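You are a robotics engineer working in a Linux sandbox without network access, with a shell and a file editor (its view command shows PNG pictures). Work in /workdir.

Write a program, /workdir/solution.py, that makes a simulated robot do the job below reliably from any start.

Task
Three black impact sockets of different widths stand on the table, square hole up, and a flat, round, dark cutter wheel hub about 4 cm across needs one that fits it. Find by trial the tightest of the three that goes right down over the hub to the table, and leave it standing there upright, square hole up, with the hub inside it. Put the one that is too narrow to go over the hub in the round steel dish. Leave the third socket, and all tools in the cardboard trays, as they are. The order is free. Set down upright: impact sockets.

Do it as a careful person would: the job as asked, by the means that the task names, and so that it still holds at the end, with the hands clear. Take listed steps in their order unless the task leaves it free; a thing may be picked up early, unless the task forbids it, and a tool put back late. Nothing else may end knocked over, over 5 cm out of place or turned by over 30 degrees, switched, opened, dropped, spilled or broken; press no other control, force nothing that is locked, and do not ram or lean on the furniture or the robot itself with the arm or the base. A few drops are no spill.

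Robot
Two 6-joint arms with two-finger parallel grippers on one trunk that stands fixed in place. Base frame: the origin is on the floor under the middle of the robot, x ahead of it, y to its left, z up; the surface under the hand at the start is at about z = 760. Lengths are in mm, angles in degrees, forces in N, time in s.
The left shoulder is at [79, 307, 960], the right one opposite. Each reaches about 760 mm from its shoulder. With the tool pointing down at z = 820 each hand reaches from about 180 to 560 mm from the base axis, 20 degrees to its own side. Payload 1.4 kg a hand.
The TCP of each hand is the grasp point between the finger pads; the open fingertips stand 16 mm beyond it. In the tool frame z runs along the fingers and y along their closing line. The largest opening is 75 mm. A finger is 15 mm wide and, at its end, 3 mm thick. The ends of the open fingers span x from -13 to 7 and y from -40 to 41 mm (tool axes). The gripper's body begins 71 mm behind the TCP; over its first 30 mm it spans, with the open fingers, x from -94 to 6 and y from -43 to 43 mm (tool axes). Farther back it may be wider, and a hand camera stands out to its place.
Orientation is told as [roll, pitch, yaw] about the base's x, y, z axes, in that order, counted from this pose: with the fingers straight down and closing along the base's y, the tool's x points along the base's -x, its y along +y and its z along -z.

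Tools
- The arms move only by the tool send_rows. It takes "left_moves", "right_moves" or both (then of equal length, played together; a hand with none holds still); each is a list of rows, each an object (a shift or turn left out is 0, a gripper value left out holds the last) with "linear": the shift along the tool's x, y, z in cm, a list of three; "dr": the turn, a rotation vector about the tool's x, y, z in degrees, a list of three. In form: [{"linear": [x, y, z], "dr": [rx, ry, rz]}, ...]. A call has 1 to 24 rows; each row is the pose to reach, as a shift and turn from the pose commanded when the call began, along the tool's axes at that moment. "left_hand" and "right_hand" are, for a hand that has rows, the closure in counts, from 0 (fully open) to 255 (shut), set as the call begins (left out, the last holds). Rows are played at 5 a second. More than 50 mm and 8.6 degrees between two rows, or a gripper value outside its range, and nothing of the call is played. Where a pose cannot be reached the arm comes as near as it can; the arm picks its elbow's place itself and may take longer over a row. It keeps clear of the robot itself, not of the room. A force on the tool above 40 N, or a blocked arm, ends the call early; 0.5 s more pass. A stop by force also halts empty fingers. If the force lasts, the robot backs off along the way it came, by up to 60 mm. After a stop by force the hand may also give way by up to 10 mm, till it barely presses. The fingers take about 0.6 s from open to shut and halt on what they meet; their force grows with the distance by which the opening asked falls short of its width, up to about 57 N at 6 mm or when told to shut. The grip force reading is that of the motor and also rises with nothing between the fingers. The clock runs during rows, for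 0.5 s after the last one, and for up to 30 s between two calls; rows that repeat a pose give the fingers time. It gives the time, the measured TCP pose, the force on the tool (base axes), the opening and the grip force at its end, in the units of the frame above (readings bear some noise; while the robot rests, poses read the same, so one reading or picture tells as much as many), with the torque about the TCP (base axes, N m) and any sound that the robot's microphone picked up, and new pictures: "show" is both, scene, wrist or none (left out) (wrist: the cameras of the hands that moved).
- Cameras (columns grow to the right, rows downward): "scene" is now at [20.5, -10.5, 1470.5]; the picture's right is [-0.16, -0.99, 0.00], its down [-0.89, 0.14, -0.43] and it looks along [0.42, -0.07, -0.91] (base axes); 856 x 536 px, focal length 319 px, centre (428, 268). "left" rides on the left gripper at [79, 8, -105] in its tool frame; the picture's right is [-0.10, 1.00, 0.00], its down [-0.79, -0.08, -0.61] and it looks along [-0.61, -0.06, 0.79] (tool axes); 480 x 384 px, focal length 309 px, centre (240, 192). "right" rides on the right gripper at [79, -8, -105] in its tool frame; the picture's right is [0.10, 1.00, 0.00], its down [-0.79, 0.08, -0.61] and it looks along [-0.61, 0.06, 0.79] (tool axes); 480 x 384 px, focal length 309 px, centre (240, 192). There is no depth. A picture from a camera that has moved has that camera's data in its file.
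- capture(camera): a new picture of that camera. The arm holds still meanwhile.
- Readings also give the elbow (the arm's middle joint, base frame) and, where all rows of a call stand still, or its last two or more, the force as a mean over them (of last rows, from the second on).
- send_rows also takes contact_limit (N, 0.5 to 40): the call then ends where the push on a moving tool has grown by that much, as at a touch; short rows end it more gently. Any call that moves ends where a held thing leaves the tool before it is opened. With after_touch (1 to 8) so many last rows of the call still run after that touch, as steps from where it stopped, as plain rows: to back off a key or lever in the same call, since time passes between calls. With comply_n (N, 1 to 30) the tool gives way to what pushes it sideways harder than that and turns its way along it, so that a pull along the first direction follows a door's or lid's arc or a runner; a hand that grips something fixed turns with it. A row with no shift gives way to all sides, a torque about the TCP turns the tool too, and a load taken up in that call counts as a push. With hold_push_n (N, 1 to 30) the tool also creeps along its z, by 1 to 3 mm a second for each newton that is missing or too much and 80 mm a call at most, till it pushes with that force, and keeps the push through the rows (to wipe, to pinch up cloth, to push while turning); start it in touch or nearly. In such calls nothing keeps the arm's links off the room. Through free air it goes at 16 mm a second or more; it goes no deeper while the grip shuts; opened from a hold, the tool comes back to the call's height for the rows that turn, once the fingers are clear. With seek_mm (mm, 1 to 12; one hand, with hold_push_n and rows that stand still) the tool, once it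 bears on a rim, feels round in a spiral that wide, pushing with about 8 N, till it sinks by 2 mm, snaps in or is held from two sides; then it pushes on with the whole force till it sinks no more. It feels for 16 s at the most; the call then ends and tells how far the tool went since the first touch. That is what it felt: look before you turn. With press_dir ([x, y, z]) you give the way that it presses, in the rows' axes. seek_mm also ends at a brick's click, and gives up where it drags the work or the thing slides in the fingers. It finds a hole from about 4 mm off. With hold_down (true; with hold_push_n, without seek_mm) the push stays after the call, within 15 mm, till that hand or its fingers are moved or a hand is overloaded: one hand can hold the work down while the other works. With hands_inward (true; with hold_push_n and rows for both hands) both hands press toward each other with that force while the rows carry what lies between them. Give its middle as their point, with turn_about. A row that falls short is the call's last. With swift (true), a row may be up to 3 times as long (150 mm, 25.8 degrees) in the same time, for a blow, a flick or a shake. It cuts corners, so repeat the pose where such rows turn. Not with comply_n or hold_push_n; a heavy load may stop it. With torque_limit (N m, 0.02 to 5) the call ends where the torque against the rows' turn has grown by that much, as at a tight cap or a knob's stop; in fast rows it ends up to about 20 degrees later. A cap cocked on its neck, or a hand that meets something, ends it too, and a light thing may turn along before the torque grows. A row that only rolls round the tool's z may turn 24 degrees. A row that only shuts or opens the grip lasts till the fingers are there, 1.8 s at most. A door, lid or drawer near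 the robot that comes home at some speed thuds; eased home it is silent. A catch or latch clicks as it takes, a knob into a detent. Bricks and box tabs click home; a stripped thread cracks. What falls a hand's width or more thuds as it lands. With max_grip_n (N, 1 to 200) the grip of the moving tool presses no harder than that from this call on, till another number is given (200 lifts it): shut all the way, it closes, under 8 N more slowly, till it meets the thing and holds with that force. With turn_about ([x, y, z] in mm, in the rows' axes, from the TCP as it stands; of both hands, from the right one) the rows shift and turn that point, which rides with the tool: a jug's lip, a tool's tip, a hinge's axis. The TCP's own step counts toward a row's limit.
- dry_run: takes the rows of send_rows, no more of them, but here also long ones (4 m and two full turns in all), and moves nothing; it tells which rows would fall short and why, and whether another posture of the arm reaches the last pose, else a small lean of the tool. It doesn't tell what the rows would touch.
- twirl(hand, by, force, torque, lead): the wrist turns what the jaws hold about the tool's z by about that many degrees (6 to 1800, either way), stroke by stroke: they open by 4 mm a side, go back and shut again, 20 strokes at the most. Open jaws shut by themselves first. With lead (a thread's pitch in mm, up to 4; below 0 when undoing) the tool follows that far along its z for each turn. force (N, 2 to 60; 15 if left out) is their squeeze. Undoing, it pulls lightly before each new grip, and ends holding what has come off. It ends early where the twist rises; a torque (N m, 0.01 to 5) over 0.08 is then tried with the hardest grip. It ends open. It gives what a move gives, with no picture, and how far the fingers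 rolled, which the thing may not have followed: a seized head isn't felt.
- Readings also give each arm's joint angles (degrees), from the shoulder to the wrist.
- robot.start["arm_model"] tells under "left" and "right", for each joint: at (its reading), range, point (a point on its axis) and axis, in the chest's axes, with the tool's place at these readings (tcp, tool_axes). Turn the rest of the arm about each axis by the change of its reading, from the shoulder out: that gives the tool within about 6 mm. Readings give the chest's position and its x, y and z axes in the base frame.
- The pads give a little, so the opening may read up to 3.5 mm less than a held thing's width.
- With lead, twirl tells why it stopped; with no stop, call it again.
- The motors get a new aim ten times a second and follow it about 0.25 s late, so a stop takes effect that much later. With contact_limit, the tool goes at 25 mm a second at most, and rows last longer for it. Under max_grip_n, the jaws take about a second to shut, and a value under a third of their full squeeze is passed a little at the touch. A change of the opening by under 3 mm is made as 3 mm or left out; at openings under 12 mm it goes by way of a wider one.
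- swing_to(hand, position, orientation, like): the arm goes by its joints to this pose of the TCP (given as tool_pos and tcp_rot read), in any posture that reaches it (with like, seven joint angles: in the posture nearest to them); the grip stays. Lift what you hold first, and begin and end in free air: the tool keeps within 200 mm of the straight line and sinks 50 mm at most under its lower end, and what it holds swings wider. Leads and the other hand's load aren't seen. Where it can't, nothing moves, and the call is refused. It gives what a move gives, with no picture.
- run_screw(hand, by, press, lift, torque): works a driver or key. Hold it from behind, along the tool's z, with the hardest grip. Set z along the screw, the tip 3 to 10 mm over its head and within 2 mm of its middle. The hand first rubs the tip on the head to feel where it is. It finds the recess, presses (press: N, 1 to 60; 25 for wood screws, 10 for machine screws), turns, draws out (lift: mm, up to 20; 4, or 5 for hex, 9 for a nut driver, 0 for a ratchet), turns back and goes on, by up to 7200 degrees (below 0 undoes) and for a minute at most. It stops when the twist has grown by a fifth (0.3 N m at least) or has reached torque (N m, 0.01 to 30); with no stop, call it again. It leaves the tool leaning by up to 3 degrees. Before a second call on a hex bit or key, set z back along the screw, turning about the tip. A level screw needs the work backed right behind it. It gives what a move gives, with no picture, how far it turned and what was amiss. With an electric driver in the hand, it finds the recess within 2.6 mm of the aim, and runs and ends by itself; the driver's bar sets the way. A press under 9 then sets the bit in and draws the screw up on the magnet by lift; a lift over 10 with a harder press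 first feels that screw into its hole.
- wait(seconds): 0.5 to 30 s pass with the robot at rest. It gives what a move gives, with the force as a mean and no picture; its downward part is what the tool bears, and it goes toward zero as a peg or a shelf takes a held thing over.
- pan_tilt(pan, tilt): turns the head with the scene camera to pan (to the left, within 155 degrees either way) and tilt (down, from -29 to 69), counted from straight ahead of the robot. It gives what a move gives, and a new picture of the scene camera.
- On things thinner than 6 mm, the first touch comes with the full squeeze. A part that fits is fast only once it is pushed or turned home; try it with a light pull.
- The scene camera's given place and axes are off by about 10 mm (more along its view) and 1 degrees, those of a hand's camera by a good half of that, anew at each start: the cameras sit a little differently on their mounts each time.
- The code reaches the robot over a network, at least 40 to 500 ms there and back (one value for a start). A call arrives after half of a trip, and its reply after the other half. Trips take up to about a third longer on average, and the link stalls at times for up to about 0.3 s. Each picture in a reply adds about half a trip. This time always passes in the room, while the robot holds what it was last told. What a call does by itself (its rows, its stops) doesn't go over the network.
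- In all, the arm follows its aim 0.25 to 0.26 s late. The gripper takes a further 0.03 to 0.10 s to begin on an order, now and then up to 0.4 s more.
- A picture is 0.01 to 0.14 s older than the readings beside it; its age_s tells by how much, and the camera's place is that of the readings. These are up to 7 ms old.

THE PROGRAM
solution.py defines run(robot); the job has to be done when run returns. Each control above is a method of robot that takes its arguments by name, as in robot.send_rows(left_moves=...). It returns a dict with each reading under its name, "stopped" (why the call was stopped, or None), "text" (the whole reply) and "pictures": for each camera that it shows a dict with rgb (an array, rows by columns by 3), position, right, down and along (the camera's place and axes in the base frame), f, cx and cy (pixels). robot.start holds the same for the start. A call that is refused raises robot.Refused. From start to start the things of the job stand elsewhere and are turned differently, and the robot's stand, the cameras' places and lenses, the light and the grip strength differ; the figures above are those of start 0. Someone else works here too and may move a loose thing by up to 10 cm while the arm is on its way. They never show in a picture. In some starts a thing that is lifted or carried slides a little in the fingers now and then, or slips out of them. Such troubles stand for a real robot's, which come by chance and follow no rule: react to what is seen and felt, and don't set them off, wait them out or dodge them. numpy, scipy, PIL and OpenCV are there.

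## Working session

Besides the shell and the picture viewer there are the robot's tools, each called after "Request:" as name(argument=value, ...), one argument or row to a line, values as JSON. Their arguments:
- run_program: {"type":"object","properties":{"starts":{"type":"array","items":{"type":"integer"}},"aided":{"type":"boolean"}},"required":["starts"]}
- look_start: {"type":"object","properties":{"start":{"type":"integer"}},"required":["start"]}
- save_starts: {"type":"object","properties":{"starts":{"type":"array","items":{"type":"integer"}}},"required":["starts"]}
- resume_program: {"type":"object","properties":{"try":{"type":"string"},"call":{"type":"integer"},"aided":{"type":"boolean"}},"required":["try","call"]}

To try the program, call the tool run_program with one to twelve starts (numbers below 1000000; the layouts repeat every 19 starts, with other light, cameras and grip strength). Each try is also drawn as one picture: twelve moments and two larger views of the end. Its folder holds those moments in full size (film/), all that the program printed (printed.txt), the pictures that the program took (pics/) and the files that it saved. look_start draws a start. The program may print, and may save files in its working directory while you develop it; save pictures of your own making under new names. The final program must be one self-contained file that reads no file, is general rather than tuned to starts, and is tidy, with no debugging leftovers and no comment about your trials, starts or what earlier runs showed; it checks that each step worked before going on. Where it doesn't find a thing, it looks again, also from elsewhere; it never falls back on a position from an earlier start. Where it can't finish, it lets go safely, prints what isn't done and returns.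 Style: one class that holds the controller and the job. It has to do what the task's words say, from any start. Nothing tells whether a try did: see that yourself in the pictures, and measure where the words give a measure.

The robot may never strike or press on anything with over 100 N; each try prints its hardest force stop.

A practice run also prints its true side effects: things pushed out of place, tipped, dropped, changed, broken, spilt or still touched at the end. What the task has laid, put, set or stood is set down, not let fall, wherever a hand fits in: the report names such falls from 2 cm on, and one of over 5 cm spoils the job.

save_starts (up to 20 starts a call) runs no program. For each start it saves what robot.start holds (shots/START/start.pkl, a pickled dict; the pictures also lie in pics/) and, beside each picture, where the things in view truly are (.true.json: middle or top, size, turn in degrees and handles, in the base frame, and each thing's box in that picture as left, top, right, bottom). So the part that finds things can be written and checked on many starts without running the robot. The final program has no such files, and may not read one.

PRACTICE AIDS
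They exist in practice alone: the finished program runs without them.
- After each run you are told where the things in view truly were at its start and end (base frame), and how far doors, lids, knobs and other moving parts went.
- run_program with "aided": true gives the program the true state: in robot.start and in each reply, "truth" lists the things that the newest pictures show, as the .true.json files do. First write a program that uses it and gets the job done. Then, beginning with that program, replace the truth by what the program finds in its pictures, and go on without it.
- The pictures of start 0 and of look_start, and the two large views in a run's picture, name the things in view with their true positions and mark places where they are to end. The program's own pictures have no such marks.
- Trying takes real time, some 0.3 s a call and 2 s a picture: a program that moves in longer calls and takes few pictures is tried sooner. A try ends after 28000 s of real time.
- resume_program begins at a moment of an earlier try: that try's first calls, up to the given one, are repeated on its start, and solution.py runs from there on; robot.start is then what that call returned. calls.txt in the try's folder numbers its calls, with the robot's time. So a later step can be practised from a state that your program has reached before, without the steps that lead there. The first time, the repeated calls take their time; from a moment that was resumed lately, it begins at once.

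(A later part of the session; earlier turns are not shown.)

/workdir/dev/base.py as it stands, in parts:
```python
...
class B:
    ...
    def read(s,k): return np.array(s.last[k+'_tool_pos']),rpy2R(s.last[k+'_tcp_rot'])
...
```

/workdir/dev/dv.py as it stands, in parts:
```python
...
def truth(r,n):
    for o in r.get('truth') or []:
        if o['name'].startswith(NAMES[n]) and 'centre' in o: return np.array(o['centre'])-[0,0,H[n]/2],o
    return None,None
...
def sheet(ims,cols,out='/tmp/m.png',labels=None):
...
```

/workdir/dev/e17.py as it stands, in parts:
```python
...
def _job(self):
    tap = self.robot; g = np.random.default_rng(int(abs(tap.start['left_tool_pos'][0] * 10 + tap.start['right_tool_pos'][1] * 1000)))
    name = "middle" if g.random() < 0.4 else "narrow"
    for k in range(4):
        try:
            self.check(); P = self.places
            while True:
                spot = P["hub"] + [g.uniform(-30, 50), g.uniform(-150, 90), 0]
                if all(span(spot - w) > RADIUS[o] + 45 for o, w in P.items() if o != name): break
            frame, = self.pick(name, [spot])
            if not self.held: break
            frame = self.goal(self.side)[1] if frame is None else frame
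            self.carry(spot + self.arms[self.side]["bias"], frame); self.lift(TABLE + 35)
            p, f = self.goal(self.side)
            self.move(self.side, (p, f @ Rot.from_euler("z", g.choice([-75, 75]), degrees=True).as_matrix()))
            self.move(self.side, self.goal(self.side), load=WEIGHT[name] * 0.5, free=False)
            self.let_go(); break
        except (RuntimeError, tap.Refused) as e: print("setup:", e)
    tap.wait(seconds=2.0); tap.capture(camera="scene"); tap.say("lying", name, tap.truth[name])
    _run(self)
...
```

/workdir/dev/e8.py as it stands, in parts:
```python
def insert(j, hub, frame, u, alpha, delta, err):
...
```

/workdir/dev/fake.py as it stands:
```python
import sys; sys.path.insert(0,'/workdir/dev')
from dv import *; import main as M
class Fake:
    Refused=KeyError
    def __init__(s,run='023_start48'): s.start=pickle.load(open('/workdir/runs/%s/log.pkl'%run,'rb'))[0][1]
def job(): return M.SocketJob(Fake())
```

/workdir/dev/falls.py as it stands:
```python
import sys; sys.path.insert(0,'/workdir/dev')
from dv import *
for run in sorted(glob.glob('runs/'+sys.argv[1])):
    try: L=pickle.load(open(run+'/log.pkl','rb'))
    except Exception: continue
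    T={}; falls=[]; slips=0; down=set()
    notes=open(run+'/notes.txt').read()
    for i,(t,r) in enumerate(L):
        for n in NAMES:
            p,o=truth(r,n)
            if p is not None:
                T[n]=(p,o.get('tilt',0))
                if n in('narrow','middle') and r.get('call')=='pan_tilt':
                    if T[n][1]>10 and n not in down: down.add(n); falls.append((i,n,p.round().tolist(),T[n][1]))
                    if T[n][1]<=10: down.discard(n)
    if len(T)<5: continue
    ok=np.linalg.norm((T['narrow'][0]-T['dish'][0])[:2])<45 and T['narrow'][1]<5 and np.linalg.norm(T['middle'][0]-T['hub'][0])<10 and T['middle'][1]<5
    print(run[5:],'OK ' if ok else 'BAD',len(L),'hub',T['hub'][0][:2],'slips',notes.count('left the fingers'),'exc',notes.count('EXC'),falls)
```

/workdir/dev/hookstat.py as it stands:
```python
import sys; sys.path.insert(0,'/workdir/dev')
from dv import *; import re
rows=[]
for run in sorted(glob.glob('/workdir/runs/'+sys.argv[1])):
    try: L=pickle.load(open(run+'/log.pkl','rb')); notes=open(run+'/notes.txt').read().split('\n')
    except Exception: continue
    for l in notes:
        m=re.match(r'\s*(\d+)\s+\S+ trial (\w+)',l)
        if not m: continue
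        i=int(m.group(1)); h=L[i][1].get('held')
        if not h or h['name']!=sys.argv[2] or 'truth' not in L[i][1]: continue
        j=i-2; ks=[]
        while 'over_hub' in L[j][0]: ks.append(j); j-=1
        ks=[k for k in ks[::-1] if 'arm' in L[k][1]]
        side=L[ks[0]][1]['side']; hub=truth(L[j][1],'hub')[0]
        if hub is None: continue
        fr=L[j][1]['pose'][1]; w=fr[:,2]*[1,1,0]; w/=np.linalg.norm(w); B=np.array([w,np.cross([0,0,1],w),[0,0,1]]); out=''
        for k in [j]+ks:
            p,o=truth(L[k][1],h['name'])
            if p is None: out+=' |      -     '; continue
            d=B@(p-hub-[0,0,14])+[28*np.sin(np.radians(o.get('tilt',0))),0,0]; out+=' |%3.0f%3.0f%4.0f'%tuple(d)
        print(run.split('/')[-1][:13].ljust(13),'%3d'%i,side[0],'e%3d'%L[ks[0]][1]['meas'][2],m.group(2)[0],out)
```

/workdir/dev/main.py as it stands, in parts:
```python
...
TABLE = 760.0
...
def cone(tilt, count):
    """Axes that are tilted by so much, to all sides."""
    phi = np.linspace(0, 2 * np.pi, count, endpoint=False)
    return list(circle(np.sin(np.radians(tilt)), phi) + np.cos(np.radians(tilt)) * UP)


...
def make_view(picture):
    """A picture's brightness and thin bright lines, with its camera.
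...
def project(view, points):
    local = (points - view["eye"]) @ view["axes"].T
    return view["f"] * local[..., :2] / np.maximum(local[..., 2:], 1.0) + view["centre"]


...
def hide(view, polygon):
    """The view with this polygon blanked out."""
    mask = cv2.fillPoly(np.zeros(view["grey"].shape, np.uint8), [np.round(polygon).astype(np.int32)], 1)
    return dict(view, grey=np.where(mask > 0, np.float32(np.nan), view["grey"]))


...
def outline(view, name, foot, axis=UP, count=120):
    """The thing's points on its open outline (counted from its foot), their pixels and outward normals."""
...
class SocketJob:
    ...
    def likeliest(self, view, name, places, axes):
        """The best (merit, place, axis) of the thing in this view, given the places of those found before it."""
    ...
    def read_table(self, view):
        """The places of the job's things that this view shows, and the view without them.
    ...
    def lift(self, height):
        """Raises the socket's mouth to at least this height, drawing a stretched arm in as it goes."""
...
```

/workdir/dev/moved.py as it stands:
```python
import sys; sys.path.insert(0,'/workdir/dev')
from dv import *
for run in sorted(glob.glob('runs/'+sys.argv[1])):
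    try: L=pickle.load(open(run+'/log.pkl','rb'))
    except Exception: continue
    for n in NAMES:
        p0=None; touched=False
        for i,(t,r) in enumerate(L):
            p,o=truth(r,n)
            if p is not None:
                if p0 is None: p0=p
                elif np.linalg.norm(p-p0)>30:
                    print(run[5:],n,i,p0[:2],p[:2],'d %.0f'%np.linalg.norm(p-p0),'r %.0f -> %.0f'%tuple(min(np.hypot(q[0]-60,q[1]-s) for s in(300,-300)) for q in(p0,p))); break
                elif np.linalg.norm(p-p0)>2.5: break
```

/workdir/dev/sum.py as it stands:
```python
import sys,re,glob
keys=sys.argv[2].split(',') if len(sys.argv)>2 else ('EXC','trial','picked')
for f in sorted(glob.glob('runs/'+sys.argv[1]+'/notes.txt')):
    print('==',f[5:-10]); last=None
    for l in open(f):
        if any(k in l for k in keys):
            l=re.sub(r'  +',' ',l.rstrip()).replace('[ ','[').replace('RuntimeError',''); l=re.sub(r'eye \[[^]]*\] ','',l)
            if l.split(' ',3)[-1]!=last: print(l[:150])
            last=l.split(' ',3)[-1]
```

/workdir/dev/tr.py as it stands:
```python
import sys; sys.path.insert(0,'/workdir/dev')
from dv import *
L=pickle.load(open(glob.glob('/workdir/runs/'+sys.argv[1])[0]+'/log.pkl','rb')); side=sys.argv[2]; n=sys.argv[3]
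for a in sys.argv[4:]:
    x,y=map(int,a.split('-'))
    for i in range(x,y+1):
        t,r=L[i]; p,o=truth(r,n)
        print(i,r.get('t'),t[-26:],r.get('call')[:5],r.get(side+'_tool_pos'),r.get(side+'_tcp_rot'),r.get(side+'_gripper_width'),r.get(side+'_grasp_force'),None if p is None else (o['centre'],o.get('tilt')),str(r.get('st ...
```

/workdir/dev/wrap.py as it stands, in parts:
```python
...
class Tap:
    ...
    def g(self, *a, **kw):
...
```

```bash
cd /workdir; cp dev/main.py dev/main_v10.py; python dev/falls.py '043*'; python dev/hookstat.py '043*' middle; python dev/hookstat.py '043*' narrow; python dev/moved.py '04[23]*'; python dev/sum.py '043_start97' EXC,first,gripped,plan,trial,stood,put\ down,slide | cut -c1-200;  python dev/sum.py '043_start103' EXC,first,gripped,plan,trial,stood,put\ down,slide | cut -c1-200
```

```text
043_start103 OK  264 hub [660. -46.] slips 0 exc 0 []
043_start110 OK  212 hub [609.  54.] slips 0 exc 1 []
043_start67 OK  274 hub [509. -46.] slips 1 exc 2 []
043_start68 OK  216 hub [514. -46.] slips 0 exc 1 []
043_start69 OK  208 hub [514.   6.] slips 0 exc 1 []
043_start70 OK  212 hub [511. 108.] slips 0 exc 1 []
043_start78 OK  205 hub [656.  56.] slips 0 exc 0 []
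043_start84 OK  231 hub [663. -47.] slips 0 exc 1 []
043_start91 OK  312 hub [610.  55.] slips 2 exc 3 []
043_start97 OK  345 hub [665.  43.] slips 0 exc 0 []
043_start103  241 r e 69 T  | -5 -1   6 | -4  1   6 | -4  1  -1 | -1  1  -2 |  1  1  -8 |  1  0 -12 |  0  1 -14
043_start110  187 l e 79 T  | -4 -1   6 | -4 -1   0 | -1 -1  -2 |  1 -1  -6 |  0 -0 -10 |  1 -1 -13
043_start67   251 r e110 T  | -7 -0   6 | -5 -1   1 | -3 -0  -1 |  1 -0  -2 | -1  0  -6 | -0 -0 -11
043_start68   192 l e 89 T  | -0  0   2 |  2 -0   1 |  1  0  -3 |  1  0  -6 |  5  1  -7 |  4  0 -10 |  3  1 -13
043_start69   185 l e104 T  | -4 -1   8 | -6 -1   0 | -3 -0  -2 |  2  0  -2 |  1  1  -6 |  0  0 -12
043_start70   189 l e116 T  | -5  1   6 | -4  1   0 | -2  1  -1 |  1  1  -2 |  2  1  -7 |  1  1 -13
043_start78   179 l e 66 T  | -7  0   8 | -5  1   5 | -5  1  -1 | -1  1  -1 |  3  0  -2 |  2  0  -6 |  1  0 -10
043_start84   196 r e 68 T  | -5 -1   6 | -5 -1  -1 | -2 -1  -1 |  3 -1  -1 |  1 -1  -8 |  1 -1 -12
043_start91   287 l e 81 T  | -5  1   5 | -4  0  -1 | -2  0  -1 |  3  1  -3 |  2  0  -8 |  2  1 -12
043_start97   318 l e 64 T  | -6  1   7 | -5  0  -1 | -0 -0  -2 |  3  0  -3 |  3  1  -7 |  2 -0 -11
043_start103   68 r e 77 F  | -7  0   3 | -6 -0   0 | -2 -0   1 |  3 -1   1 |  6 -1   1 |  8 -1   0
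043_start110   86 r e 82 F  | -6 -1   8 | -6 -1   0 | -2 -0   1 |  4 -1   1 |  5 -1   1 |  6 -0   0
043_start67    71 r e118 F  | -6  1   8 | -8  1   1 | -1  0   1 |  3  0   1 |  5  1   1 |  7  0   0
043_start68    64 r e112 F  | -6  0   7 | -6  0   0 | -2 -0   0 |  3  0   1 |  7 -0   1 |  9  0   0
043_start69    86 r e106 F  | -8 -0   5 | -8 -0   0 | -2 -0   1 |  1 -0   1 |  6 -1   0 |  9 -0   0
043_start70    91 r e 90 F  | -7 -0   6 | -6 -0   3 | -4 -0   0 |  1 -0   0 |  3  1   0 |  5  0   0
043_start78    71 r e 64 F  | -7  1   4 | -5  2   1 | -3  1   1 |  3  1   1 |  4  1   0 |  5  2   0
043_start84    67 r e 77 F  | -6  1   6 | -4 -0   1 | -1 -0   1 |  3  0   1 |  7 -1   1 |  9 -1   0
043_start91   116 r e 66 F  | -4  1   6 | -7  1   1 | -4 -0   0 |  1  0   0 |  3 -1   0 |  5 -0   0
043_start97   140 l e 70 F  | -5 -0   5 | -4 -0   1 |  1 -0   2 |  1 -0   2 |  6  1   2 |  8  1   1 |  9  1   1
042_start61 narrow 21 [ 560. -100.] [575. -44.] d 58 r 539 -> 575
042_start64 narrow 20 [ 560. -150.] [ 507. -160.] d 54 r 522 -> 468
043_start110 narrow 21 [660. -50.] [654.  -1.] d 49 r 650 -> 665
043_start68 middle 115 [540.  70.] [557. 100.] d 34 r 532 -> 536
043_start69 narrow 21 [ 560. -100.] [565. -57.] d 43 r 539 -> 560
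043_start84 middle 122 [690.  70.] [641.  57.] d 51 r 671 -> 630
== 043_start97
 11 12.9 plan right pitch 55 [12, 32, 11]
 20 26.4 first right narrow axis [0.0 0.0 100.0] bias [25.3 -1.6 -1.5] true [710.0 -50.0 760.0] 0
 20 26.4 plan right pitch 64 [12, None, None]
 39 49.8 gripped right head 12 axis [-88.4 -0.9 -46.8] w 44.8 q3 48
 71 86.0 stood True aim [619.5 -23.9 761.3] true {'middle': ([690.0, 170.0, 760.0], 0), 'narrow': ([616.0, -25.0, 760.0], 0)}
 82 102.0 plan left pitch 44 [-31, -23, None]
 91 115.3 first left narrow axis [0.0 -0.0 100.0] bias [25.6 -11.8 -3.4] true [616.0 -25.0 760.0] 0
 91 115.3 plan left pitch 44 [-31, -23, None]
112 140.8 gripped left head -31 axis [-70.6 -0.3 -70.9] w 47.8 q3 48
140 169.7 trial False [8.2 -3.8 14.0] true [657.0 48.0 775.0] 4 hub [661.0 45.0 760.0]
169 201.9 stood True aim [612.7 -31.7 764.4] true {'middle': ([690.0, 170.0, 760.0], 0), 'narrow': ([612.0, -23.0, 760.0], 0)}
182 217.6 plan right pitch 44 [28, 11]
191 230.4 first right narrow axis [-0.0 -0.0 100.0] bias [20.8 -1.6 -1.4] true [612.0 -23.0 760.0] 0
191 230.4 plan right pitch 44 [28, 11]
212 255.3 gripped right head 28 axis [-70.0 -0.9 -71.4] w 48.2 q3 62
249 295.7 stood True aim [668.2 -198.8 774.3] true {'middle': ([690.0, 170.0, 760.0], 0), 'narrow': ([666.0, -196.0, 774.0], 0)}
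258 309.3 plan left pitch 48 [-12, -23]
266 320.8 first left middle axis [-0.0 0.0 100.0] bias [29.3 -6.5 -2.4] true [690.0 170.0 760.0] 0
266 320.8 plan left pitch 48 [-12, -23]
288 346.9 gripped left head -12 axis [-74.0 0.1 -67.3] w 57.6 q3 58
318 378.3 trial True [1.9 -2.0 3.8] true [663.0 44.0 763.0] 0 hub [664.0 44.0 760.0]
318 378.3 slide [13.1 -10.3 0.0]
331 393.6 stood True aim [667.0 31.9 766.3] true {'middle': ([665.0, 43.0, 760.0], 0), 'narrow': ([666.0, -196.0, 774.0], 0)}
== 043_start103
 11 11.1 plan right pitch 52 [15, 25, 2]
 19 21.4 first right narrow axis [-0.0 -0.0 100.0] bias [12.1 -15.4 -12.2] true [710.0 -150.0 760.0] 0
 19 21.4 plan right pitch 55 [15, 25, 2]
 38 41.1 gripped right head 15 axis [-82.1 -1.1 -57.1] w 45.1 q3 40
 68 66.1 trial False [8.4 3.0 15.0] true [657.0 -48.0 774.0] 1 hub [660.0 -47.0 760.0]
101 96.3 stood True aim [665.9 -298.0 760.1] true {'middle': ([690.0, 70.0, 760.0], 0), 'narrow': ([658.0, -299.0, 774.0], 0)}
111 106.4 plan left pitch 55 [-18, -29]
119 116.5 first left middle axis [0.0 -0.0 100.0] bias [11.4 -25.9 0.9] true [690.0 70.0 760.0] 0
119 116.5 plan left pitch 52 [-18, None]
138 135.1 gripped left head -18 axis [-78.4 -0.1 -62.0] w 58.1 q3 50
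169 163.2 stood True aim [617.6 3.6 767.1] true {'middle': ([616.0, 12.0, 760.0], 0), 'narrow': ([658.0, -299.0, 774.0], 0)}
179 173.4 plan right pitch 55 [31, 25]
188 184.4 first right middle axis [-0.0 0.0 100.0] bias [13.2 -18.8 -11.2] true [616.0 12.0 760.0] 0
188 184.4 plan right pitch 55 [31, 25]
207 202.7 gripped right head 31 axis [-82.0 -0.4 -57.2] w 56.6 q3 62
241 230.2 trial True [1.9 1.6 0.8] true [660.0 -46.0 760.0] 0 hub [660.0 -46.0 760.0]
241 230.2 slide [12.0 8.7 0.0]
252 240.6 stood True aim [673.9 -43.1 748.1] true {'middle': ([660.0, -46.0, 760.0], 0), 'narrow': ([658.0, -299.0, 774.0], 0)}
```

```bash
cd /workdir; for s in 67 70 91; do python dev/sum.py 043_start$s EXC,first,gripped,stood | cut -c1-160; done; python dev/sum.py 043_start68 EXC,first,gripped,hub\ rel,trial,inhand | tail -16 | cut -c1-170
```

```text
== 043_start67
 19 19.7 first right narrow axis [0.0 0.0 100.0] bias [-10.0 0.3 2.2] true [560.0 -150.0 760.0] 0
 37 35.1 gripped right head 16 axis [-69.7 0.1 -71.7] w 47.8 q3 104
110 91.4 stood True aim [514.1 -296.4 779.8] true {'middle': ([540.0, 70.0, 760.0], 0), 'narrow': ([521.0, -297.0, 774.0], 0)}
128 112.1 first left middle axis [0.0 0.0 100.0] bias [-8.7 -9.0 -3.6] true [540.0 70.0 760.0] 0
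153 132.7 gripped left head -25 axis [-69.4 3.4 -71.9] w 56.2 q3 98
156 136.8 EXC /try_on_hub/find_hub/carry/lift/move/swing ('the socket left the fingers')
175 155.6 first right middle axis [-0.0 -0.0 100.0] bias [-9.0 5.3 4.7] true [549.0 68.0 760.0] 0
179 159.3 EXC /pick/grip ('the middle socket is not where it was')
201 181.2 first right middle axis [0.0 0.0 100.0] bias [-4.2 8.8 7.3] true [472.0 123.0 760.0] 0
220 201.7 gripped right head 45 axis [-67.5 1.1 -73.8] w 57.8 q3 75
263 234.9 stood True aim [510.2 -37.7 768.9] true {'middle': ([509.0, -45.0, 760.0], 0), 'narrow': ([521.0, -297.0, 774.0], 0)}
== 043_start70
 21 24.3 first left narrow axis [0.0 0.0 100.0] bias [2.4 -7.6 -9.1] true [560.0 0.0 760.0] 0
 25 28.7 EXC /pick/grip ('the narrow socket is not where it was')
 44 51.4 first right narrow axis [0.0 0.0 100.0] bias [-1.3 -0.5 0.6] true [566.0 89.0 760.0] 0
 62 70.4 gripped right head 38 axis [-71.3 -0.2 -70.1] w 44.5 q3 56
124 129.0 stood True aim [513.5 -149.7 777.0] true {'middle': ([540.0, 220.0, 760.0], 0), 'narrow': ([511.0, -149.0, 774.0], 0)}
141 152.0 first left middle axis [-0.0 0.0 100.0] bias [5.9 -8.8 -8.1] true [540.0 220.0 760.0] 0
160 172.0 gripped left head -9 axis [-69.0 0.1 -72.4] w 58.1 q3 109
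201 209.9 stood True aim [515.4 110.6 752.4] true {'middle': ([512.0, 108.0, 760.0], 0), 'narrow': ([511.0, -149.0, 774.0], 0)}
== 043_start91
 19 21.1 first right narrow axis [-0.0 0.0 100.0] bias [-11.2 -7.0 -4.5] true [660.0 -50.0 760.0] 0
 37 38.2 gripped right head 13 axis [-74.6 -0.2 -66.6] w 47.8 q3 51
 46 47.6 EXC /try_on_hub/find_hub/carry/skim/move/swing ('the socket left the fingers')
 68 70.8 first right narrow axis [-0.0 -0.0 100.0] bias [-12.4 -5.8 -6.1] true [615.0 -22.0 760.0] 0
 86 88.1 gripped right head 26 axis [-74.4 -0.4 -66.9] w 48.0 q3 68
151 143.8 stood True aim [616.0 -197.0 770.6] true {'middle': ([640.0, 170.0, 760.0], 0), 'narrow': ([610.0, -197.0, 774.0], 0)}
168 164.8 first left middle axis [-0.0 0.0 100.0] bias [-13.6 -8.5 -4.5] true [640.0 170.0 760.0] 0
190 184.7 gripped left head -12 axis [-69.4 0.5 -72.0] w 58.1 q3 72
198 193.4 EXC /try_on_hub/find_hub/carry/skim/move/swing ('the socket left the fingers')
215 211.7 first left middle axis [0.0 -0.0 100.0] bias [-12.3 -7.9 -3.5] true [632.0 151.0 760.0] 0
219 215.6 EXC /pick/grip ('the middle socket is not where it was')
235 233.3 first left middle axis [-0.0 -0.0 100.0] bias [-12.8 -6.9 -4.9] true [571.0 202.0 760.0] 0
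254 251.0 gripped left head -10 axis [-69.5 0.1 -71.9] w 58.3 q3 100
299 288.4 stood True aim [616.9 55.1 759.6] true {'middle': ([611.0, 55.0, 760.0], 0), 'narrow': ([610.0, -197.0, 774.0], 0)}
156 143.5 inhand [-4.0 -1.1 -5.0] tilt [0.5 0.4] true [588.0 155.0 771.0] 1 mouth [593.4 155.0 775.9]
165 150.9 inhand [-3.4 -0.8 -6.3] tilt [-1.7 1.5] true [531.0 21.0 769.0] 2 mouth [534.3 13.1 776.1]
165 150.9 hub rel [21.7 62.1 -5.6] true [20.8 64.3 -5.0]
172 156.5 inhand [-3.5 -0.6 -6.3] tilt [-5.1 4.8] true [504.0 -37.0 785.0] 5 mouth [508.5 -46.5 794.8]
172 156.5 hub rel [-6.2 4.8 11.5] true [-4.5 4.7 11.2]
175 158.7 inhand [-4.1 -1.0 -5.3] tilt [-4.6 2.6] true [508.0 -39.0 786.0] 5 mouth [511.9 -48.5 795.0]
175 158.7 hub rel [-1.8 2.7 12.6] true [-0.8 3.7 12.1]
178 160.9 inhand [-4.0 -0.9 -5.4] tilt [-5.4 4.0] true [505.0 -39.0 777.0] 7 mouth [510.8 -47.4 786.8]
178 160.9 hub rel [-10.7 9.2 8.5] true [-3.4 3.1 3.2]
181 163.1 inhand [-4.0 -1.0 -5.3] tilt [-5.6 4.2] true [513.0 -45.0 777.0] 7 mouth [518.0 -53.5 786.2]
181 163.1 hub rel [2.2 -2.7 5.0] true [4.7 -3.1 3.2]
184 165.3 inhand [-4.0 -0.9 -5.1] tilt [-5.6 4.7] true [508.0 -41.0 776.0] 8 mouth [513.8 -50.0 785.8]
184 165.3 hub rel [-3.8 2.2 4.2] true [-0.3 0.7 2.2]
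192 171.7 inhand [-3.2 -0.7 -6.4] tilt [-1.7 2.2] true [514.0 -45.0 761.0] 1 mouth [517.5 -52.7 768.5]
192 171.7 trial True [-0.1 -0.5 0.9] true [514.0 -45.0 761.0] 1 hub [514.0 -46.0 760.0]
197 175.4 inhand [-3.2 -0.7 -6.3] tilt [-1.5 1.8] true [514.0 -45.0 760.0] 1 mouth [516.7 -51.3 766.2]
```

```bash
cd /workdir; cat dev/main.py dev/wrap.py dev/e17.py > solution.py; python - <<'EOF'
s=open('/workdir/solution.py').read()
s=s.replace('name = "middle" if g.random() < 0.4 else "narrow"','name = "middle" if g.random() < 0.6 else "narrow"').replace("self.lift(TABLE + 35)","self.lift(TABLE + 30)").replace("g.choice([-75, 75])","g.choice([-85, 85])")
open('/workdir/solution.py','w').write(s)
EOF
```

```text
(no output)
```

Request:
run_program(
  starts=[71,72,73,74,75,76],
  aided=true,
)

```text
start 71: the program ran to its end; ended at 677 s after 640 calls; force stops 0; side effects: none; picture: runs/044_start71/film.png
truly, at the start (base frame, mm): large impact socket middle [540.0, 120.0, 788.0], turned -90.0 degrees; cutter wheel hub middle [500.0, 0.0, 767.0], turned -90.0 degrees; loose impact socket middle [560.0, -100.0, 788.0], turned -90.0 degrees; dish top [510.0, -250.0, 774.0], turned -90.0 degrees; giant impact socket middle [500.0, 270.0, 802.0], turned -90.0 degrees; steel parts dish middle [510.0, -250.0, 781.0], turned -90.0 degrees; coin middle [630.0, -190.0, 761.0], turned -90.0 degrees; lot ticket middle [680.0, -280.0, 760.0], turned -90.0 degrees; steel flat bar middle [450.0, -570.0, 764.0], turned -90.0 degrees
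truly, at the end (base frame, mm): large impact socket middle [524.0, 9.0, 788.0], turned -101.0 degrees; loose impact socket middle [515.0, -246.0, 802.0], turned -132.0 degrees; dish top [510.0, -250.0, 774.0], turned -90.0 degrees; giant impact socket middle [500.0, 270.0, 802.0], turned -90.0 degrees; steel flat bar middle [450.0, -570.0, 764.0], turned -90.0 degrees; steel parts dish middle [510.0, -250.0, 781.0], turned -90.0 degrees; vice jaw middle [375.0, -760.0, 830.0], slid to 0.0 (shut 0.0, open 80.0); oily rag middle [669.0, -533.0, 761.0], its own corners [[551.0, -413.0, 761.0], [550.0, -651.0, 761.0], [783.0, -656.0, 761.0], [790.0, -416.0, 761.0]], 100% lying open
truly, parts that move: pliers handle turns from 0 (shut) to 32 (open) degrees: 1.2 at the start, 0.8 to 1.2 on the way, 0.8 at the end; cash box key turns from 0 (shut) to 90 (open) degrees: 0 at the start, 0 to 0 on the way, 0 at the end; vice jaw slides from 0 (shut) to 80 (open) mm: 0 at the start, 0 to 0 on the way, 0 at the end
Starting over: the narrow socket is not where it was
Starting over: the socket left the fingers
Starting over: the narrow socket is not where it was
Starting over: the socket left the fingers
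Starting over: the socket left the fingers
Done: the narrowest socket stands in the dish, the next one over the hub.

start 72: the program ran to its end; ended at 662 s after 535 calls; force stops 0; side effects: none; picture: runs/044_start72/film.png
truly, at the start (base frame, mm): large impact socket middle [640.0, 170.0, 788.0], turned -90.0 degrees; cutter wheel hub middle [600.0, 50.0, 767.0], turned -90.0 degrees; loose impact socket middle [660.0, -50.0, 788.0], turned -90.0 degrees; giant impact socket middle [600.0, 320.0, 802.0], turned -90.0 degrees; steel parts dish middle [610.0, -200.0, 781.0], turned -90.0 degrees
truly, at the end (base frame, mm): large impact socket middle [614.0, 51.0, 788.0], turned 15.0 degrees; loose impact socket middle [609.0, -200.0, 802.0], turned -92.0 degrees; dish top [610.0, -200.0, 774.0], turned -90.0 degrees; giant impact socket middle [600.0, 320.0, 802.0], turned -90.0 degrees; steel flat bar middle [550.0, -520.0, 764.0], turned -90.0 degrees; vice screw bar middle [401.0, -710.0, 806.0], turned to 0.0 degrees (shut 0.0, open 200.0); vice jaw middle [475.0, -710.0, 830.0], slid to 0.0 (shut 0.0, open 80.0)
truly, parts that move: vice screw bar turns from 0 (shut) to 200 (open) degrees: 0 at the start, 0 to 0 on the way, 0 at the end; vice jaw slides from 0 (shut) to 80 (open) mm: 0 at the start, 0 to 0 on the way, 0 at the end; pliers handle turns from 0 (shut) to 32 (open) degrees: 1.2 at the start, 1.2 to 1.2 on the way, 1.2 at the end; cash box key turns from 0 (shut) to 90 (open) degrees: 0 at the start, 0 to 0 on the way, 0 at the end; oil sprayer trigger turns from 0 (shut) to 20 (open) degrees: -0 at the start, -0 to -0 on the way, -0 at the end
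setup: the socket left the fingers
Starting over: the socket left the fingers
Done: the narrowest socket stands in the dish, the next one over the hub.

start 73: the program ran to its end; ended at 862 s after 374 calls; force stops 0; side effects: socket large tipped; picture: runs/044_start73/film.png
truly, at the start (base frame, mm): large impact socket middle [540.0, 170.0, 788.0], turned -90.0 degrees; cutter wheel hub middle [500.0, 50.0, 767.0], turned -90.0 degrees; loose impact socket middle [560.0, -50.0, 788.0], turned -90.0 degrees; giant impact socket middle [500.0, 320.0, 802.0], turned -90.0 degrees; steel parts dish middle [510.0, -200.0, 781.0], turned -90.0 degrees; coin middle [630.0, -140.0, 761.0], turned -90.0 degrees; lot ticket middle [680.0, -230.0, 760.0], turned -90.0 degrees
truly, at the end (base frame, mm): large impact socket middle [557.0, 57.0, 790.0], turned 179.0 degrees; cutter wheel hub middle [503.0, 56.0, 767.0], turned -91.0 degrees; loose impact socket middle [519.0, -196.0, 802.0], turned -94.0 degrees; dish top [510.0, -200.0, 774.0], turned -90.0 degrees; giant impact socket middle [500.0, 320.0, 802.0], turned -90.0 degrees; vice jaw middle [375.0, -710.0, 830.0], slid to 0.0 (shut 0.0, open 80.0); steel flat bar middle [450.0, -520.0, 764.0], turned -90.0 degrees; vice screw bar middle [301.0, -710.0, 806.0], turned to 0.0 degrees (shut 0.0, open 200.0); oil sprayer trigger middle [623.0, -730.0, 985.0], turned to -0.0 degrees (shut 0.0, open 20.0); oil sprayer middle [660.0, -730.0, 895.0], turned 0.0 degrees; oily rag middle [669.0, -483.0, 761.0], its own corners [[551.0, -363.0, 761.0], [550.0, -601.0, 761.0], [783.0, -606.0, 761.0], [790.0, -366.0, 761.0]], 100% lying open
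truly, parts that move: vice jaw slides from 0 (shut) to 80 (open) mm: 0 at the start, 0 to 0 on the way, 0 at the end; vice screw bar turns from 0 (shut) to 200 (open) degrees: 0 at the start, 0 to 0 on the way, 0 at the end; oil sprayer trigger turns from 0 (shut) to 20 (open) degrees: -0 at the start, -0 to -0 on the way, -0 at the end; pliers handle turns from 0 (shut) to 32 (open) degrees: 1.2 at the start, 0.8 to 1.2 on the way, 1.2 at the end
setup: the middle socket is not where it was
Starting over: not found: hub, middle
Starting over: not found: hub, middle
Starting over: not found: hub, middle
Starting over: not found: hub, middle
Starting over: not found: hub, middle
Starting over: not found: hub, middle
Starting over: not found: hub, middle
Starting over: not found: hub, middle
Starting over: not found: hub, middle
Starting over: not found: hub, middle
Starting over: not found: hub, middle
Starting over: not found: hub, middle
Starting over: not found: hub, middle
Starting over: not found: hub, middle
Starting over: not found: hub, middle
Not done: no socket stands over the hub.

start 74: the program ran to its end; ended at 512 s after 479 calls; force stops 0; side effects: none; picture: runs/044_start74/film.png
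truly, at the start (base frame, mm): large impact socket middle [540.0, 70.0, 788.0], turned -90.0 degrees; cutter wheel hub middle [500.0, -50.0, 767.0], turned -90.0 degrees; loose impact socket middle [560.0, -150.0, 788.0], turned -90.0 degrees; dish top [510.0, -300.0, 774.0], turned -90.0 degrees; giant impact socket middle [500.0, 220.0, 802.0], turned -90.0 degrees; steel parts dish middle [510.0, -300.0, 781.0], turned -90.0 degrees; coin middle [630.0, -240.0, 761.0], turned -90.0 degrees; lot ticket middle [680.0, -330.0, 760.0], turned -90.0 degrees
truly, at the end (base frame, mm): large impact socket middle [509.0, -44.0, 788.0], turned -36.0 degrees; loose impact socket middle [513.0, -296.0, 802.0], turned -168.0 degrees; dish top [510.0, -300.0, 774.0], turned -90.0 degrees; giant impact socket middle [500.0, 220.0, 802.0], turned -90.0 degrees; steel parts dish middle [510.0, -300.0, 781.0], turned -90.0 degrees; steel flat bar middle [450.0, -620.0, 764.0], turned -90.0 degrees; vice jaw middle [375.0, -810.0, 830.0], slid to 0.0 (shut 0.0, open 80.0); vice screw bar middle [301.0, -810.0, 806.0], turned to 0.0 degrees (shut 0.0, open 200.0); coin middle [630.0, -240.0, 761.0], turned -90.0 degrees
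truly, parts that move: pliers handle turns from 0 (shut) to 32 (open) degrees: 1.2 at the start, 0.8 to 1.2 on the way, 0.8 at the end; cash box key turns from 0 (shut) to 90 (open) degrees: 0 at the start, 0 to 0 on the way, 0 at the end; vice jaw slides from 0 (shut) to 80 (open) mm: 0 at the start, 0 to 0 on the way, 0 at the end; vice screw bar turns from 0 (shut) to 200 (open) degrees: 0 at the start, 0 to 0 on the way, 0 at the end
setup: the socket left the fingers
setup: the socket left the fingers
Done: the narrowest socket stands in the dish, the next one over the hub.

start 75: the program ran to its end; ended at 550 s after 490 calls; force stops 0; side effects: none; picture: runs/044_start75/film.png
truly, at the start (base frame, mm): large impact socket middle [490.0, 120.0, 788.0], turned -90.0 degrees; cutter wheel hub middle [450.0, 0.0, 767.0], turned -90.0 degrees; loose impact socket middle [510.0, -100.0, 788.0], turned -90.0 degrees; dish top [460.0, -250.0, 774.0], turned -90.0 degrees; giant impact socket middle [450.0, 270.0, 802.0], turned -90.0 degrees; steel parts dish middle [460.0, -250.0, 781.0], turned -90.0 degrees; coin middle [580.0, -190.0, 761.0], turned -90.0 degrees; lot ticket middle [630.0, -280.0, 760.0], turned -90.0 degrees; steel bench block middle [620.0, 300.0, 771.0], turned -90.0 degrees
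truly, at the end (base frame, mm): large impact socket middle [458.0, 7.0, 788.0], turned 65.0 degrees; cutter wheel hub middle [458.0, 7.0, 767.0], turned -87.0 degrees; loose impact socket middle [455.0, -254.0, 802.0], turned -92.0 degrees; dish top [460.0, -250.0, 774.0], turned -90.0 degrees; giant impact socket middle [450.0, 270.0, 802.0], turned -90.0 degrees; steel flat bar middle [400.0, -570.0, 764.0], turned -90.0 degrees; steel parts dish middle [460.0, -250.0, 781.0], turned -90.0 degrees; vice jaw middle [325.0, -760.0, 830.0], slid to 0.0 (shut 0.0, open 80.0); oily rag middle [619.0, -533.0, 761.0], its own corners [[501.0, -413.0, 761.0], [500.0, -651.0, 761.0], [733.0, -656.0, 761.0], [740.0, -416.0, 761.0]], 100% lying open; vice screw bar middle [251.0, -760.0, 806.0], turned to 0.0 degrees (shut 0.0, open 200.0); steel bench block middle [620.0, 300.0, 771.0], turned -90.0 degrees; lot ticket middle [630.0, -280.0, 760.0], turned -90.0 degrees; coin middle [580.0, -190.0, 761.0], turned -90.0 degrees
truly, parts that move: vice jaw slides from 0 (shut) to 80 (open) mm: 0 at the start, 0 to 0 on the way, 0 at the end; vice screw bar turns from 0 (shut) to 200 (open) degrees: 0 at the start, 0 to 0 on the way, 0 at the end; pliers handle turns from 0 (shut) to 32 (open) degrees: 1.2 at the start, 0.8 to 1.2 on the way, 1.2 at the end; cash box key turns from 0 (shut) to 90 (open) degrees: 0 at the start, 0 to 0 on the way, 0 at the end; spray bottle trigger turns from 0 (shut) to 20 (open) degrees: -0 at the start, -0 to -0 on the way, -0 at the end
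Starting over: the socket left the fingers
Done: the narrowest socket stands in the dish, the next one over the hub.

start 76: the program ran to its end; ended at 930 s after 546 calls; force stops 0; side effects: socket large tipped; socket large on the floor; picture: runs/044_start76/film.png
truly, at the start (base frame, mm): large impact socket middle [490.0, 70.0, 788.0], turned -90.0 degrees; cutter wheel hub middle [450.0, -50.0, 767.0], turned -90.0 degrees; loose impact socket middle [510.0, -150.0, 788.0], turned -90.0 degrees; dish top [460.0, -300.0, 774.0], turned -90.0 degrees; giant impact socket middle [450.0, 220.0, 802.0], turned -90.0 degrees; steel parts dish middle [460.0, -300.0, 781.0], turned -90.0 degrees; coin middle [580.0, -240.0, 761.0], turned -90.0 degrees; steel bench block middle [620.0, 250.0, 771.0], turned -90.0 degrees; lot ticket middle [630.0, -330.0, 760.0], turned -90.0 degrees; flat screwdriver middle [695.0, 590.0, 776.0], turned 0.0 degrees; chrome socket middle [700.0, 390.0, 780.0], turned -90.0 degrees
truly, at the end (base frame, mm): large impact socket middle [334.0, -803.0, 30.0], turned 88.0 degrees; cutter wheel hub middle [456.0, -46.0, 767.0], turned -91.0 degrees; loose impact socket middle [457.0, -296.0, 802.0], turned -147.0 degrees; dish top [459.0, -304.0, 774.0], turned -89.0 degrees; giant impact socket middle [450.0, 220.0, 802.0], turned -90.0 degrees; steel flat bar middle [400.0, -620.0, 764.0], turned -90.0 degrees; vice jaw middle [325.0, -810.0, 830.0], slid to 0.0 (shut 0.0, open 80.0); steel parts dish middle [459.0, -304.0, 781.0], turned -89.0 degrees; vice screw bar middle [251.0, -810.0, 806.0], turned to 0.0 degrees (shut 0.0, open 200.0); oil sprayer trigger middle [573.0, -830.0, 985.0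], turned to -0.0 degrees (shut 0.0, open 20.0); oily rag middle [619.0, -583.0, 761.0], its own corners [[501.0, -463.0, 761.0], [500.0, -701.0, 761.0], [733.0, -706.0, 761.0], [740.0, -466.0, 761.0]], 100% lying open; flat screwdriver middle [695.0, 590.0, 776.0], turned 0.0 degrees; extension bar middle [685.0, 630.0, 771.0], turned 0.0 degrees; lot ticket middle [630.0, -330.0, 760.0], turned -90.0 degrees; new stock tray middle [695.0, 590.0, 787.0], turned -90.0 degrees; combination pliers middle [694.0, 526.0, 769.0], turned 0.0 degrees
truly, parts that move: vice jaw slides from 0 (shut) to 80 (open) mm: 0 at the start, 0 to 0 on the way, 0 at the end; pliers handle turns from 0 (shut) to 32 (open) degrees: 0.8 at the start, 0.8 to 1.2 on the way, 0.8 at the end; vice screw bar turns from 0 (shut) to 200 (open) degrees: 0 at the start, 0 to 0 on the way, 0 at the end; oil sprayer trigger turns from 0 (shut) to 20 (open) degrees: -0 at the start, -0 to -0 on the way, -0 at the end
setup: the middle socket is not where it was
Starting over: the middle socket is not where it was
Starting over: the middle socket is not where it was
Starting over: the middle socket is not where it was
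Starting over: the middle socket is not where it was
Starting over: not found: hub, middle
Starting over: not found: hub, middle
Starting over: not found: hub, middle
Starting over: not found: hub, middle
Starting over: not found: hub, middle
Starting over: not found: hub, middle
Starting over: not found: hub, middle
Starting over: not found: hub, middle
Starting over: not found: hub, middle
Starting over: not found: hub, middle
Not done: no socket stands over the hub.
```

```bash
cd /workdir; python dev/sum.py 044_start73 EXC,first,gripped,lying,put\ down,survey | cut -c1-190 | head -14; python dev/sum.py 044_start76 EXC,first,gripped,lying,put\ down | cut -c1-170 | head -28; for s in 71 72 74 75; do python dev/sum.py 044_start$s lying,gripped | cut -c1-100; done
```

```text
== 044_start73
 11 13.6 survey {'dish': [-3.0, 13.0, 0.0], 'wide': [-5.0, 3.0, 0.0], 'middle': [-6.0, 6.0, 0.0], 'narrow': [-5.0, 10.0, 0.0], 'hub': [-5.0, 8.0, 0.0]
 18 24.1 first left middle axis [-0.0 -0.0 100.0] bias [10.5 -7.2 -10.6] true [540.0 170.0 760.0] 0
 22 29.2 EXC /pick/grip ('the middle socket is not where it was')
 32 42.5 survey {'dish': [-4.0, 15.0, 0.0], 'wide': [-5.0, 3.0, 0.0], 'middle': [-8.0, 5.0, 0.0], 'narrow': [-5.0, 10.0, 0.0], 'hub': [-5.0, 8.0, 0.0]
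 40 54.9 first left middle axis [-0.0 0.0 100.0] bias [10.9 7.0 -8.6] true [582.0 241.0 760.0] 0
 59 78.6 gripped left head 54 axis [-70.1 0.5 -71.3] w 58.4 q3 69
 91 117.2 lying middle (array([542.0, 60.0, 761.0]), 90)
115 154.4 survey {'dish': [-2.0, 15.0, 0.0], 'wide': [-5.0, 5.0, 0.0], 'middle': [-7.0, 10.0, -1.0], 'narrow': [-4.0, 12.0, 0.0], 'hub': [-4.0, 9.0, 0
124 173.3 first right narrow axis [0.0 -0.0 100.0] bias [6.0 -16.5 -1.0] true [560.0 -50.0 760.0] 0
142 196.5 gripped right head 18 axis [-70.6 0.0 -70.8] w 47.8 q3 90
220 306.5 EXC /survey ('not found: hub, middle')
== 044_start76
 18 21.1 first left middle axis [0.0 -0.0 100.0] bias [5.8 -20.8 -1.3] true [490.0 70.0 760.0] 0
 22 25.5 EXC /pick/grip ('the middle socket is not where it was')
 39 46.9 first left middle axis [0.0 -0.0 100.0] bias [6.8 -22.0 3.2] true [414.0 32.0 760.0] 0
 64 72.8 gripped left head -36 axis [-68.3 -0.4 -73.1] w 58.2 q3 124
 92 103.0 lying middle (array([479.0, -193.0, 762.0]), 93)
113 134.0 first right narrow axis [-0.0 0.0 100.0] bias [-2.9 -3.0 6.8] true [510.0 -150.0 760.0] 0
132 159.4 gripped right head 60 axis [-51.5 -0.0 -85.7] w 45.4 q3 95
217 255.9 EXC /pick/first_look ('the middle socket is not where it was')
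269 334.7 first right middle axis [70.0 71.2 -5.2] bias [-8.8 -3.1 -10.3] true [474.0 -189.0 761.0] 90
286 357.2 first right middle axis [70.8 70.4 -5.2] bias [-12.7 -11.9 -21.1] true [474.0 -189.0 761.0] 90
293 368.4 EXC /pick/tip/grip ('the middle socket is not where it was')
313 398.1 first right middle axis [69.6 71.6 -5.2] bias [-4.3 -4.2 -7.0] true [474.0 -189.0 761.0] 90
328 418.6 first right middle axis [70.3 70.9 -5.2] bias [-11.3 -12.4 -19.1] true [474.0 -189.0 761.0] 90
332 426.6 EXC /pick/tip/grip ('the middle socket is not where it was')
352 456.4 first right middle axis [69.4 71.9 -5.2] bias [-3.5 -5.6 -6.7] true [474.0 -189.0 761.0] 90
367 476.7 first right middle axis [70.6 70.7 -5.2] bias [-11.1 -12.4 -19.1] true [474.0 -189.0 761.0] 90
402 516.1 gripped right head -54 axis [0.0 100.0 -0.0] w 55.0 q3 108
427 546.6 put down [318.6 -157.8 831.9] [26.8 -3.9 151.1 -4.2 86.5 0.4]
447 586.3 EXC /survey ('not found: hub, middle')
== 044_start71
 37 34.2 gripped right head 10 axis [-68.3 0.2 -73.1] w 47.9 q3 103
 57 52.3 lying narrow (array([644.0, -181.0, 757.0]), 92)
149 167.9 gripped right head -30 axis [0.0 -100.0 -0.0] w 55.9 q3 60
226 256.1 gripped right head 31 axis [73.6 0.0 -67.7] w 49.8 q3 136
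322 378.5 gripped left head 27 axis [72.5 -0.0 -68.9] w 48.6 q3 74
376 445.0 gripped right head 15 axis [75.0 -0.0 -66.2] w 48.3 q3 125
446 508.2 gripped right head 26 axis [-68.5 -0.5 -72.8] w 48.6 q3 141
488 549.2 gripped right head 26 axis [-70.3 -0.3 -71.1] w 47.9 q3 131
590 637.3 gripped left head -22 axis [-69.7 0.2 -71.8] w 58.1 q3 103
== 044_start72
 39 46.7 gripped left head -13 axis [-73.8 0.3 -67.5] w 58.1 q3 79
 89 106.4 gripped left head -15 axis [-69.0 0.3 -72.3] w 58.1 q3 73
113 133.6 lying middle (array([719.0, 124.0, 762.0]), 92)
151 186.7 gripped right head 11 axis [-74.3 -0.4 -66.9] w 47.8 q3 50
271 337.8 gripped left head -25 axis [0.0 100.0 0.0] w 55.6 q3 32
345 446.4 gripped left head -45 axis [72.3 -0.0 -69.0] w 58.3 q3 112
416 528.5 gripped left head -10 axis [-68.7 -0.1 -72.6] w 58.9 q3 113
459 581.1 gripped left head 30 axis [-67.9 1.2 -73.4] w 58.3 q3 95
== 044_start74
 42 43.9 gripped right head 37 axis [-68.8 -0.1 -72.6] w 58.1 q3 73
 89 94.8 gripped right head 35 axis [-67.9 -0.8 -73.4] w 58.5 q3 94
138 147.7 gripped left head 26 axis [-70.2 -0.1 -71.3] w 58.7 q3 58
168 177.8 lying middle (array([540.0, -92.0, 762.0]), 92)
207 226.2 gripped right head 75 axis [-52.2 -1.0 -85.3] w 47.9 q3 67
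341 377.1 gripped left head -90 axis [66.0 0.0 -75.1] w 58.0 q3 36
415 452.8 gripped left head -28 axis [-71.0 -0.6 -70.4] w 55.9 q3 130
== 044_start75
 42 44.5 gripped left head -23 axis [-69.6 -0.4 -71.8] w 58.0 q3 112
 68 71.2 lying middle (array([573.0, 89.0, 761.0]), 178)
105 112.8 gripped right head 13 axis [-69.4 0.9 -72.0] w 47.7 q3 112
223 243.1 gripped left head -22 axis [80.0 -0.0 60.0] w 58.9 q3 96
279 313.9 gripped left head -27 axis [80.1 -0.0 59.9] w 58.9 q3 106
358 413.1 gripped right head 56 axis [71.7 -0.0 -69.7] w 58.3 q3 133
435 493.6 gripped right head 28 axis [-68.9 0.1 -72.5] w 58.9 q3 145
```

```bash
cd /workdir; python dev/tr.py 044_start76 right middle 408-428 | cut -c1-150; python - <<'EOF'
import sys; sys.path.insert(0,'/workdir/dev')
from fake import *
L=pickle.load(open('/workdir/runs/044_start73/log.pkl','rb')); j=job()
P=[i for i,(t,r) in enumerate(L) if r.get('call')=='pan_tilt']; print(P[:8]); ims=[]
j.places,_=j.read_table(M.make_view(L[P[0]][1]['pictures']['scene']))
for i in P[2:4]+P[5:8]:
    p=L[i][1]['pictures']['scene']; v=M.make_view(p); c=M.project(v,np.array([540,50,780.])).astype(int)
    a=(255*(np.array(p['rgb'])/255.)**.6).astype('uint8')[c[1]-40:c[1]+40,c[0]-40:c[0]+40]; ims.append(cv2.resize(a,None,fx=3,fy=3,interpolation=cv2.INTER_CUBIC))
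    pl={k:j.places[k] for k in ('dish','wide')}; v=M.hide(v,M.outline(v,'wide',pl['wide'])[1])
    print(i,truth(L[i][1],'middle')[0],[ (round(m,2),p.round(),a.round(1)) for m,p,a in (j.likeliest(v,'middle',pl,[M.UP]),j.likeliest(v,'middle',pl,M.cone(90,16)[:8]),j.likeliest(v,'hub',pl,[M.UP]))])
sheet(ims,5)
EOF
```

```text
408 526.5 /pick/tip/skim/move/swing swing [430.1, -160.7, 828.9] [4.1, -37.5, -27.8] 54.9 56.1 ([429.0, -163.0, 826.0], 92) 
409 527.5 /pick/tip/skim/move/swing swing [421.5, -153.1, 828.9] [5.3, -36.7, -20.0] 54.9 56.1 ([421.0, -156.0, 826.0], 91) 
410 528.5 /pick/tip/skim/move/swing swing [413.8, -147.1, 830.1] [6.4, -37.1, -11.5] 54.9 56.1 ([413.0, -150.0, 827.0], 90) 
411 529.6 /pick/tip/skim/move/swing swing [404.7, -141.5, 829.9] [7.1, -38.8, -3.1] 54.9 56.2 ([404.0, -145.0, 826.0], 89) 
412 530.8 /pick/tip/skim/move/swing swing [396.0, -136.2, 829.5] [7.7, -41.4, 5.8] 54.9 56.2 ([395.0, -139.0, 825.0], 89) 
413 531.8 /pick/tip/skim/move/swing swing [388.7, -131.5, 829.6] [6.5, -44.5, 15.0] 54.9 56.4 ([388.0, -135.0, 825.0], 90) 
414 532.8 /pick/tip/skim/move/swing swing [379.4, -126.6, 828.7] [4.0, -48.7, 26.2] 54.9 56.8 ([379.0, -130.0, 824.0], 91) 
415 533.8 ck/tip/put_down/move/swing swing [373.8, -129.3, 823.5] [4.1, -47.0, 26.1] 54.9 56.5 ([374.0, -133.0, 819.0], 91) 
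416 534.9 ck/tip/put_down/move/swing swing [364.4, -134.2, 814.4] [3.9, -44.2, 26.2] 54.9 56.0 ([364.0, -138.0, 810.0], 91) 
417 535.8 ck/tip/put_down/move/swing swing [352.9, -140.1, 803.6] [3.7, -41.1, 26.3] 54.9 56.3 ([353.0, -144.0, 800.0], 92) 
418 536.8 ck/tip/put_down/move/swing swing [347.2, -143.3, 799.9] [3.8, -39.6, 26.2] 54.9 56.3 ([347.0, -147.0, 796.0], 92) 
419 537.8 ck/tip/put_down/move/swing swing [339.4, -147.0, 793.3] [3.6, -37.5, 26.3] 54.9 56.3 ([340.0, -151.0, 790.0], 92) 
420 538.7 ck/tip/put_down/move/swing swing [338.5, -146.6, 793.0] [3.6, -37.5, 26.4] 54.9 55.9 ([340.0, -151.0, 790.0], 92) 
421 539.7 ck/tip/put_down/move/swing swing [339.2, -146.9, 793.2] [3.7, -37.6, 26.4] 54.9 56.0 ([340.0, -151.0, 790.0], 92) 
422 540.6 ck/tip/put_down/move/swing swing [338.6, -146.8, 793.1] [3.7, -37.5, 26.4] 54.9 56.0 ([340.0, -151.0, 790.0], 92) 
423 541.6 ck/tip/put_down/move/swing swing [338.3, -147.3, 792.7] [3.7, -37.4, 26.3] 54.9 56.2 ([340.0, -151.0, 790.0], 92) 
424 543.6 /pick/tip/put_down/let_go send_ [337.5, -146.9, 792.1] [3.8, -37.2, 26.4] 74.9 0.0 ([329.0, -451.0, 44.0], 119) 
425 544.6 put_down/let_go/move/swing swing [329.5, -150.1, 804.8] [3.8, -37.3, 26.5] 74.9 0.1 ([334.0, -808.0, 30.0], 92) 
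426 545.6 put_down/let_go/move/swing swing [323.9, -155.0, 817.3] [3.9, -36.9, 26.3] 74.9 0.0 ([334.0, -803.0, 30.0], 92) 
427 546.6 put_down/let_go/move/swing swing [318.6, -157.8, 831.9] [3.9, -37.0, 26.2] 74.9 0.2 ([334.0, -803.0, 30.0], 92) 
428 547.7 /survey/park/move/swing swing [316.9, -159.7, 859.4] [4.0, -37.4, 26.3] 74.9 0.1 ([334.0, -803.0, 30.0], 92) 
[11, 32, 110, 115, 214, 219, 220, 225]
110 [542.  60. 761.] [(np.float64(0.41), array([527.,  68., 760.]), array([0., 0., 1.])), (np.float64(0.61), array([535.,  68., 760.]), array([0., 1., 0.])), (np.float64(0.71), array([550., -42., 760.]), array([0., 0., 1.]))]
115 [542.  60. 761.] [(np.float64(0.42), array([527.,  70., 760.]), array([0., 0., 1.])), (np.float64(0.65), array([535.,  70., 760.]), array([0., 1., 0.])), (np.float64(0.68), array([550., -39., 760.]), array([0., 0., 1.]))]
219 [557.  57. 762.] [(np.float64(0.49), array([ 536., -184.,  760.]), array([0., 0., 1.])), (np.float64(0.52), array([552.,  67., 760.]), array([0., 1., 0.])), (np.float64(0.61), array([556.,  81., 760.]), array([0., 0., 1.]))]
220 [557.  57. 762.] [(np.float64(0.49), array([ 537., -187.,  760.]), array([0., 0., 1.])), (np.float64(0.62), array([550.,  59., 760.]), array([0.4, 0.9, 0. ])), (np.float64(0.61), array([501.,  61., 760.]), array([0., 0., 1.]))]
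225 [557.  57. 762.] [(np.float64(0.52), array([ 536., -183.,  760.]), array([0., 0., 1.])), (np.float64(0.57), array([553.,  65., 760.]), array([0., 1., 0.])), (np.float64(0.62), array([556.,  81., 760.]), array([0., 0., 1.]))]
```

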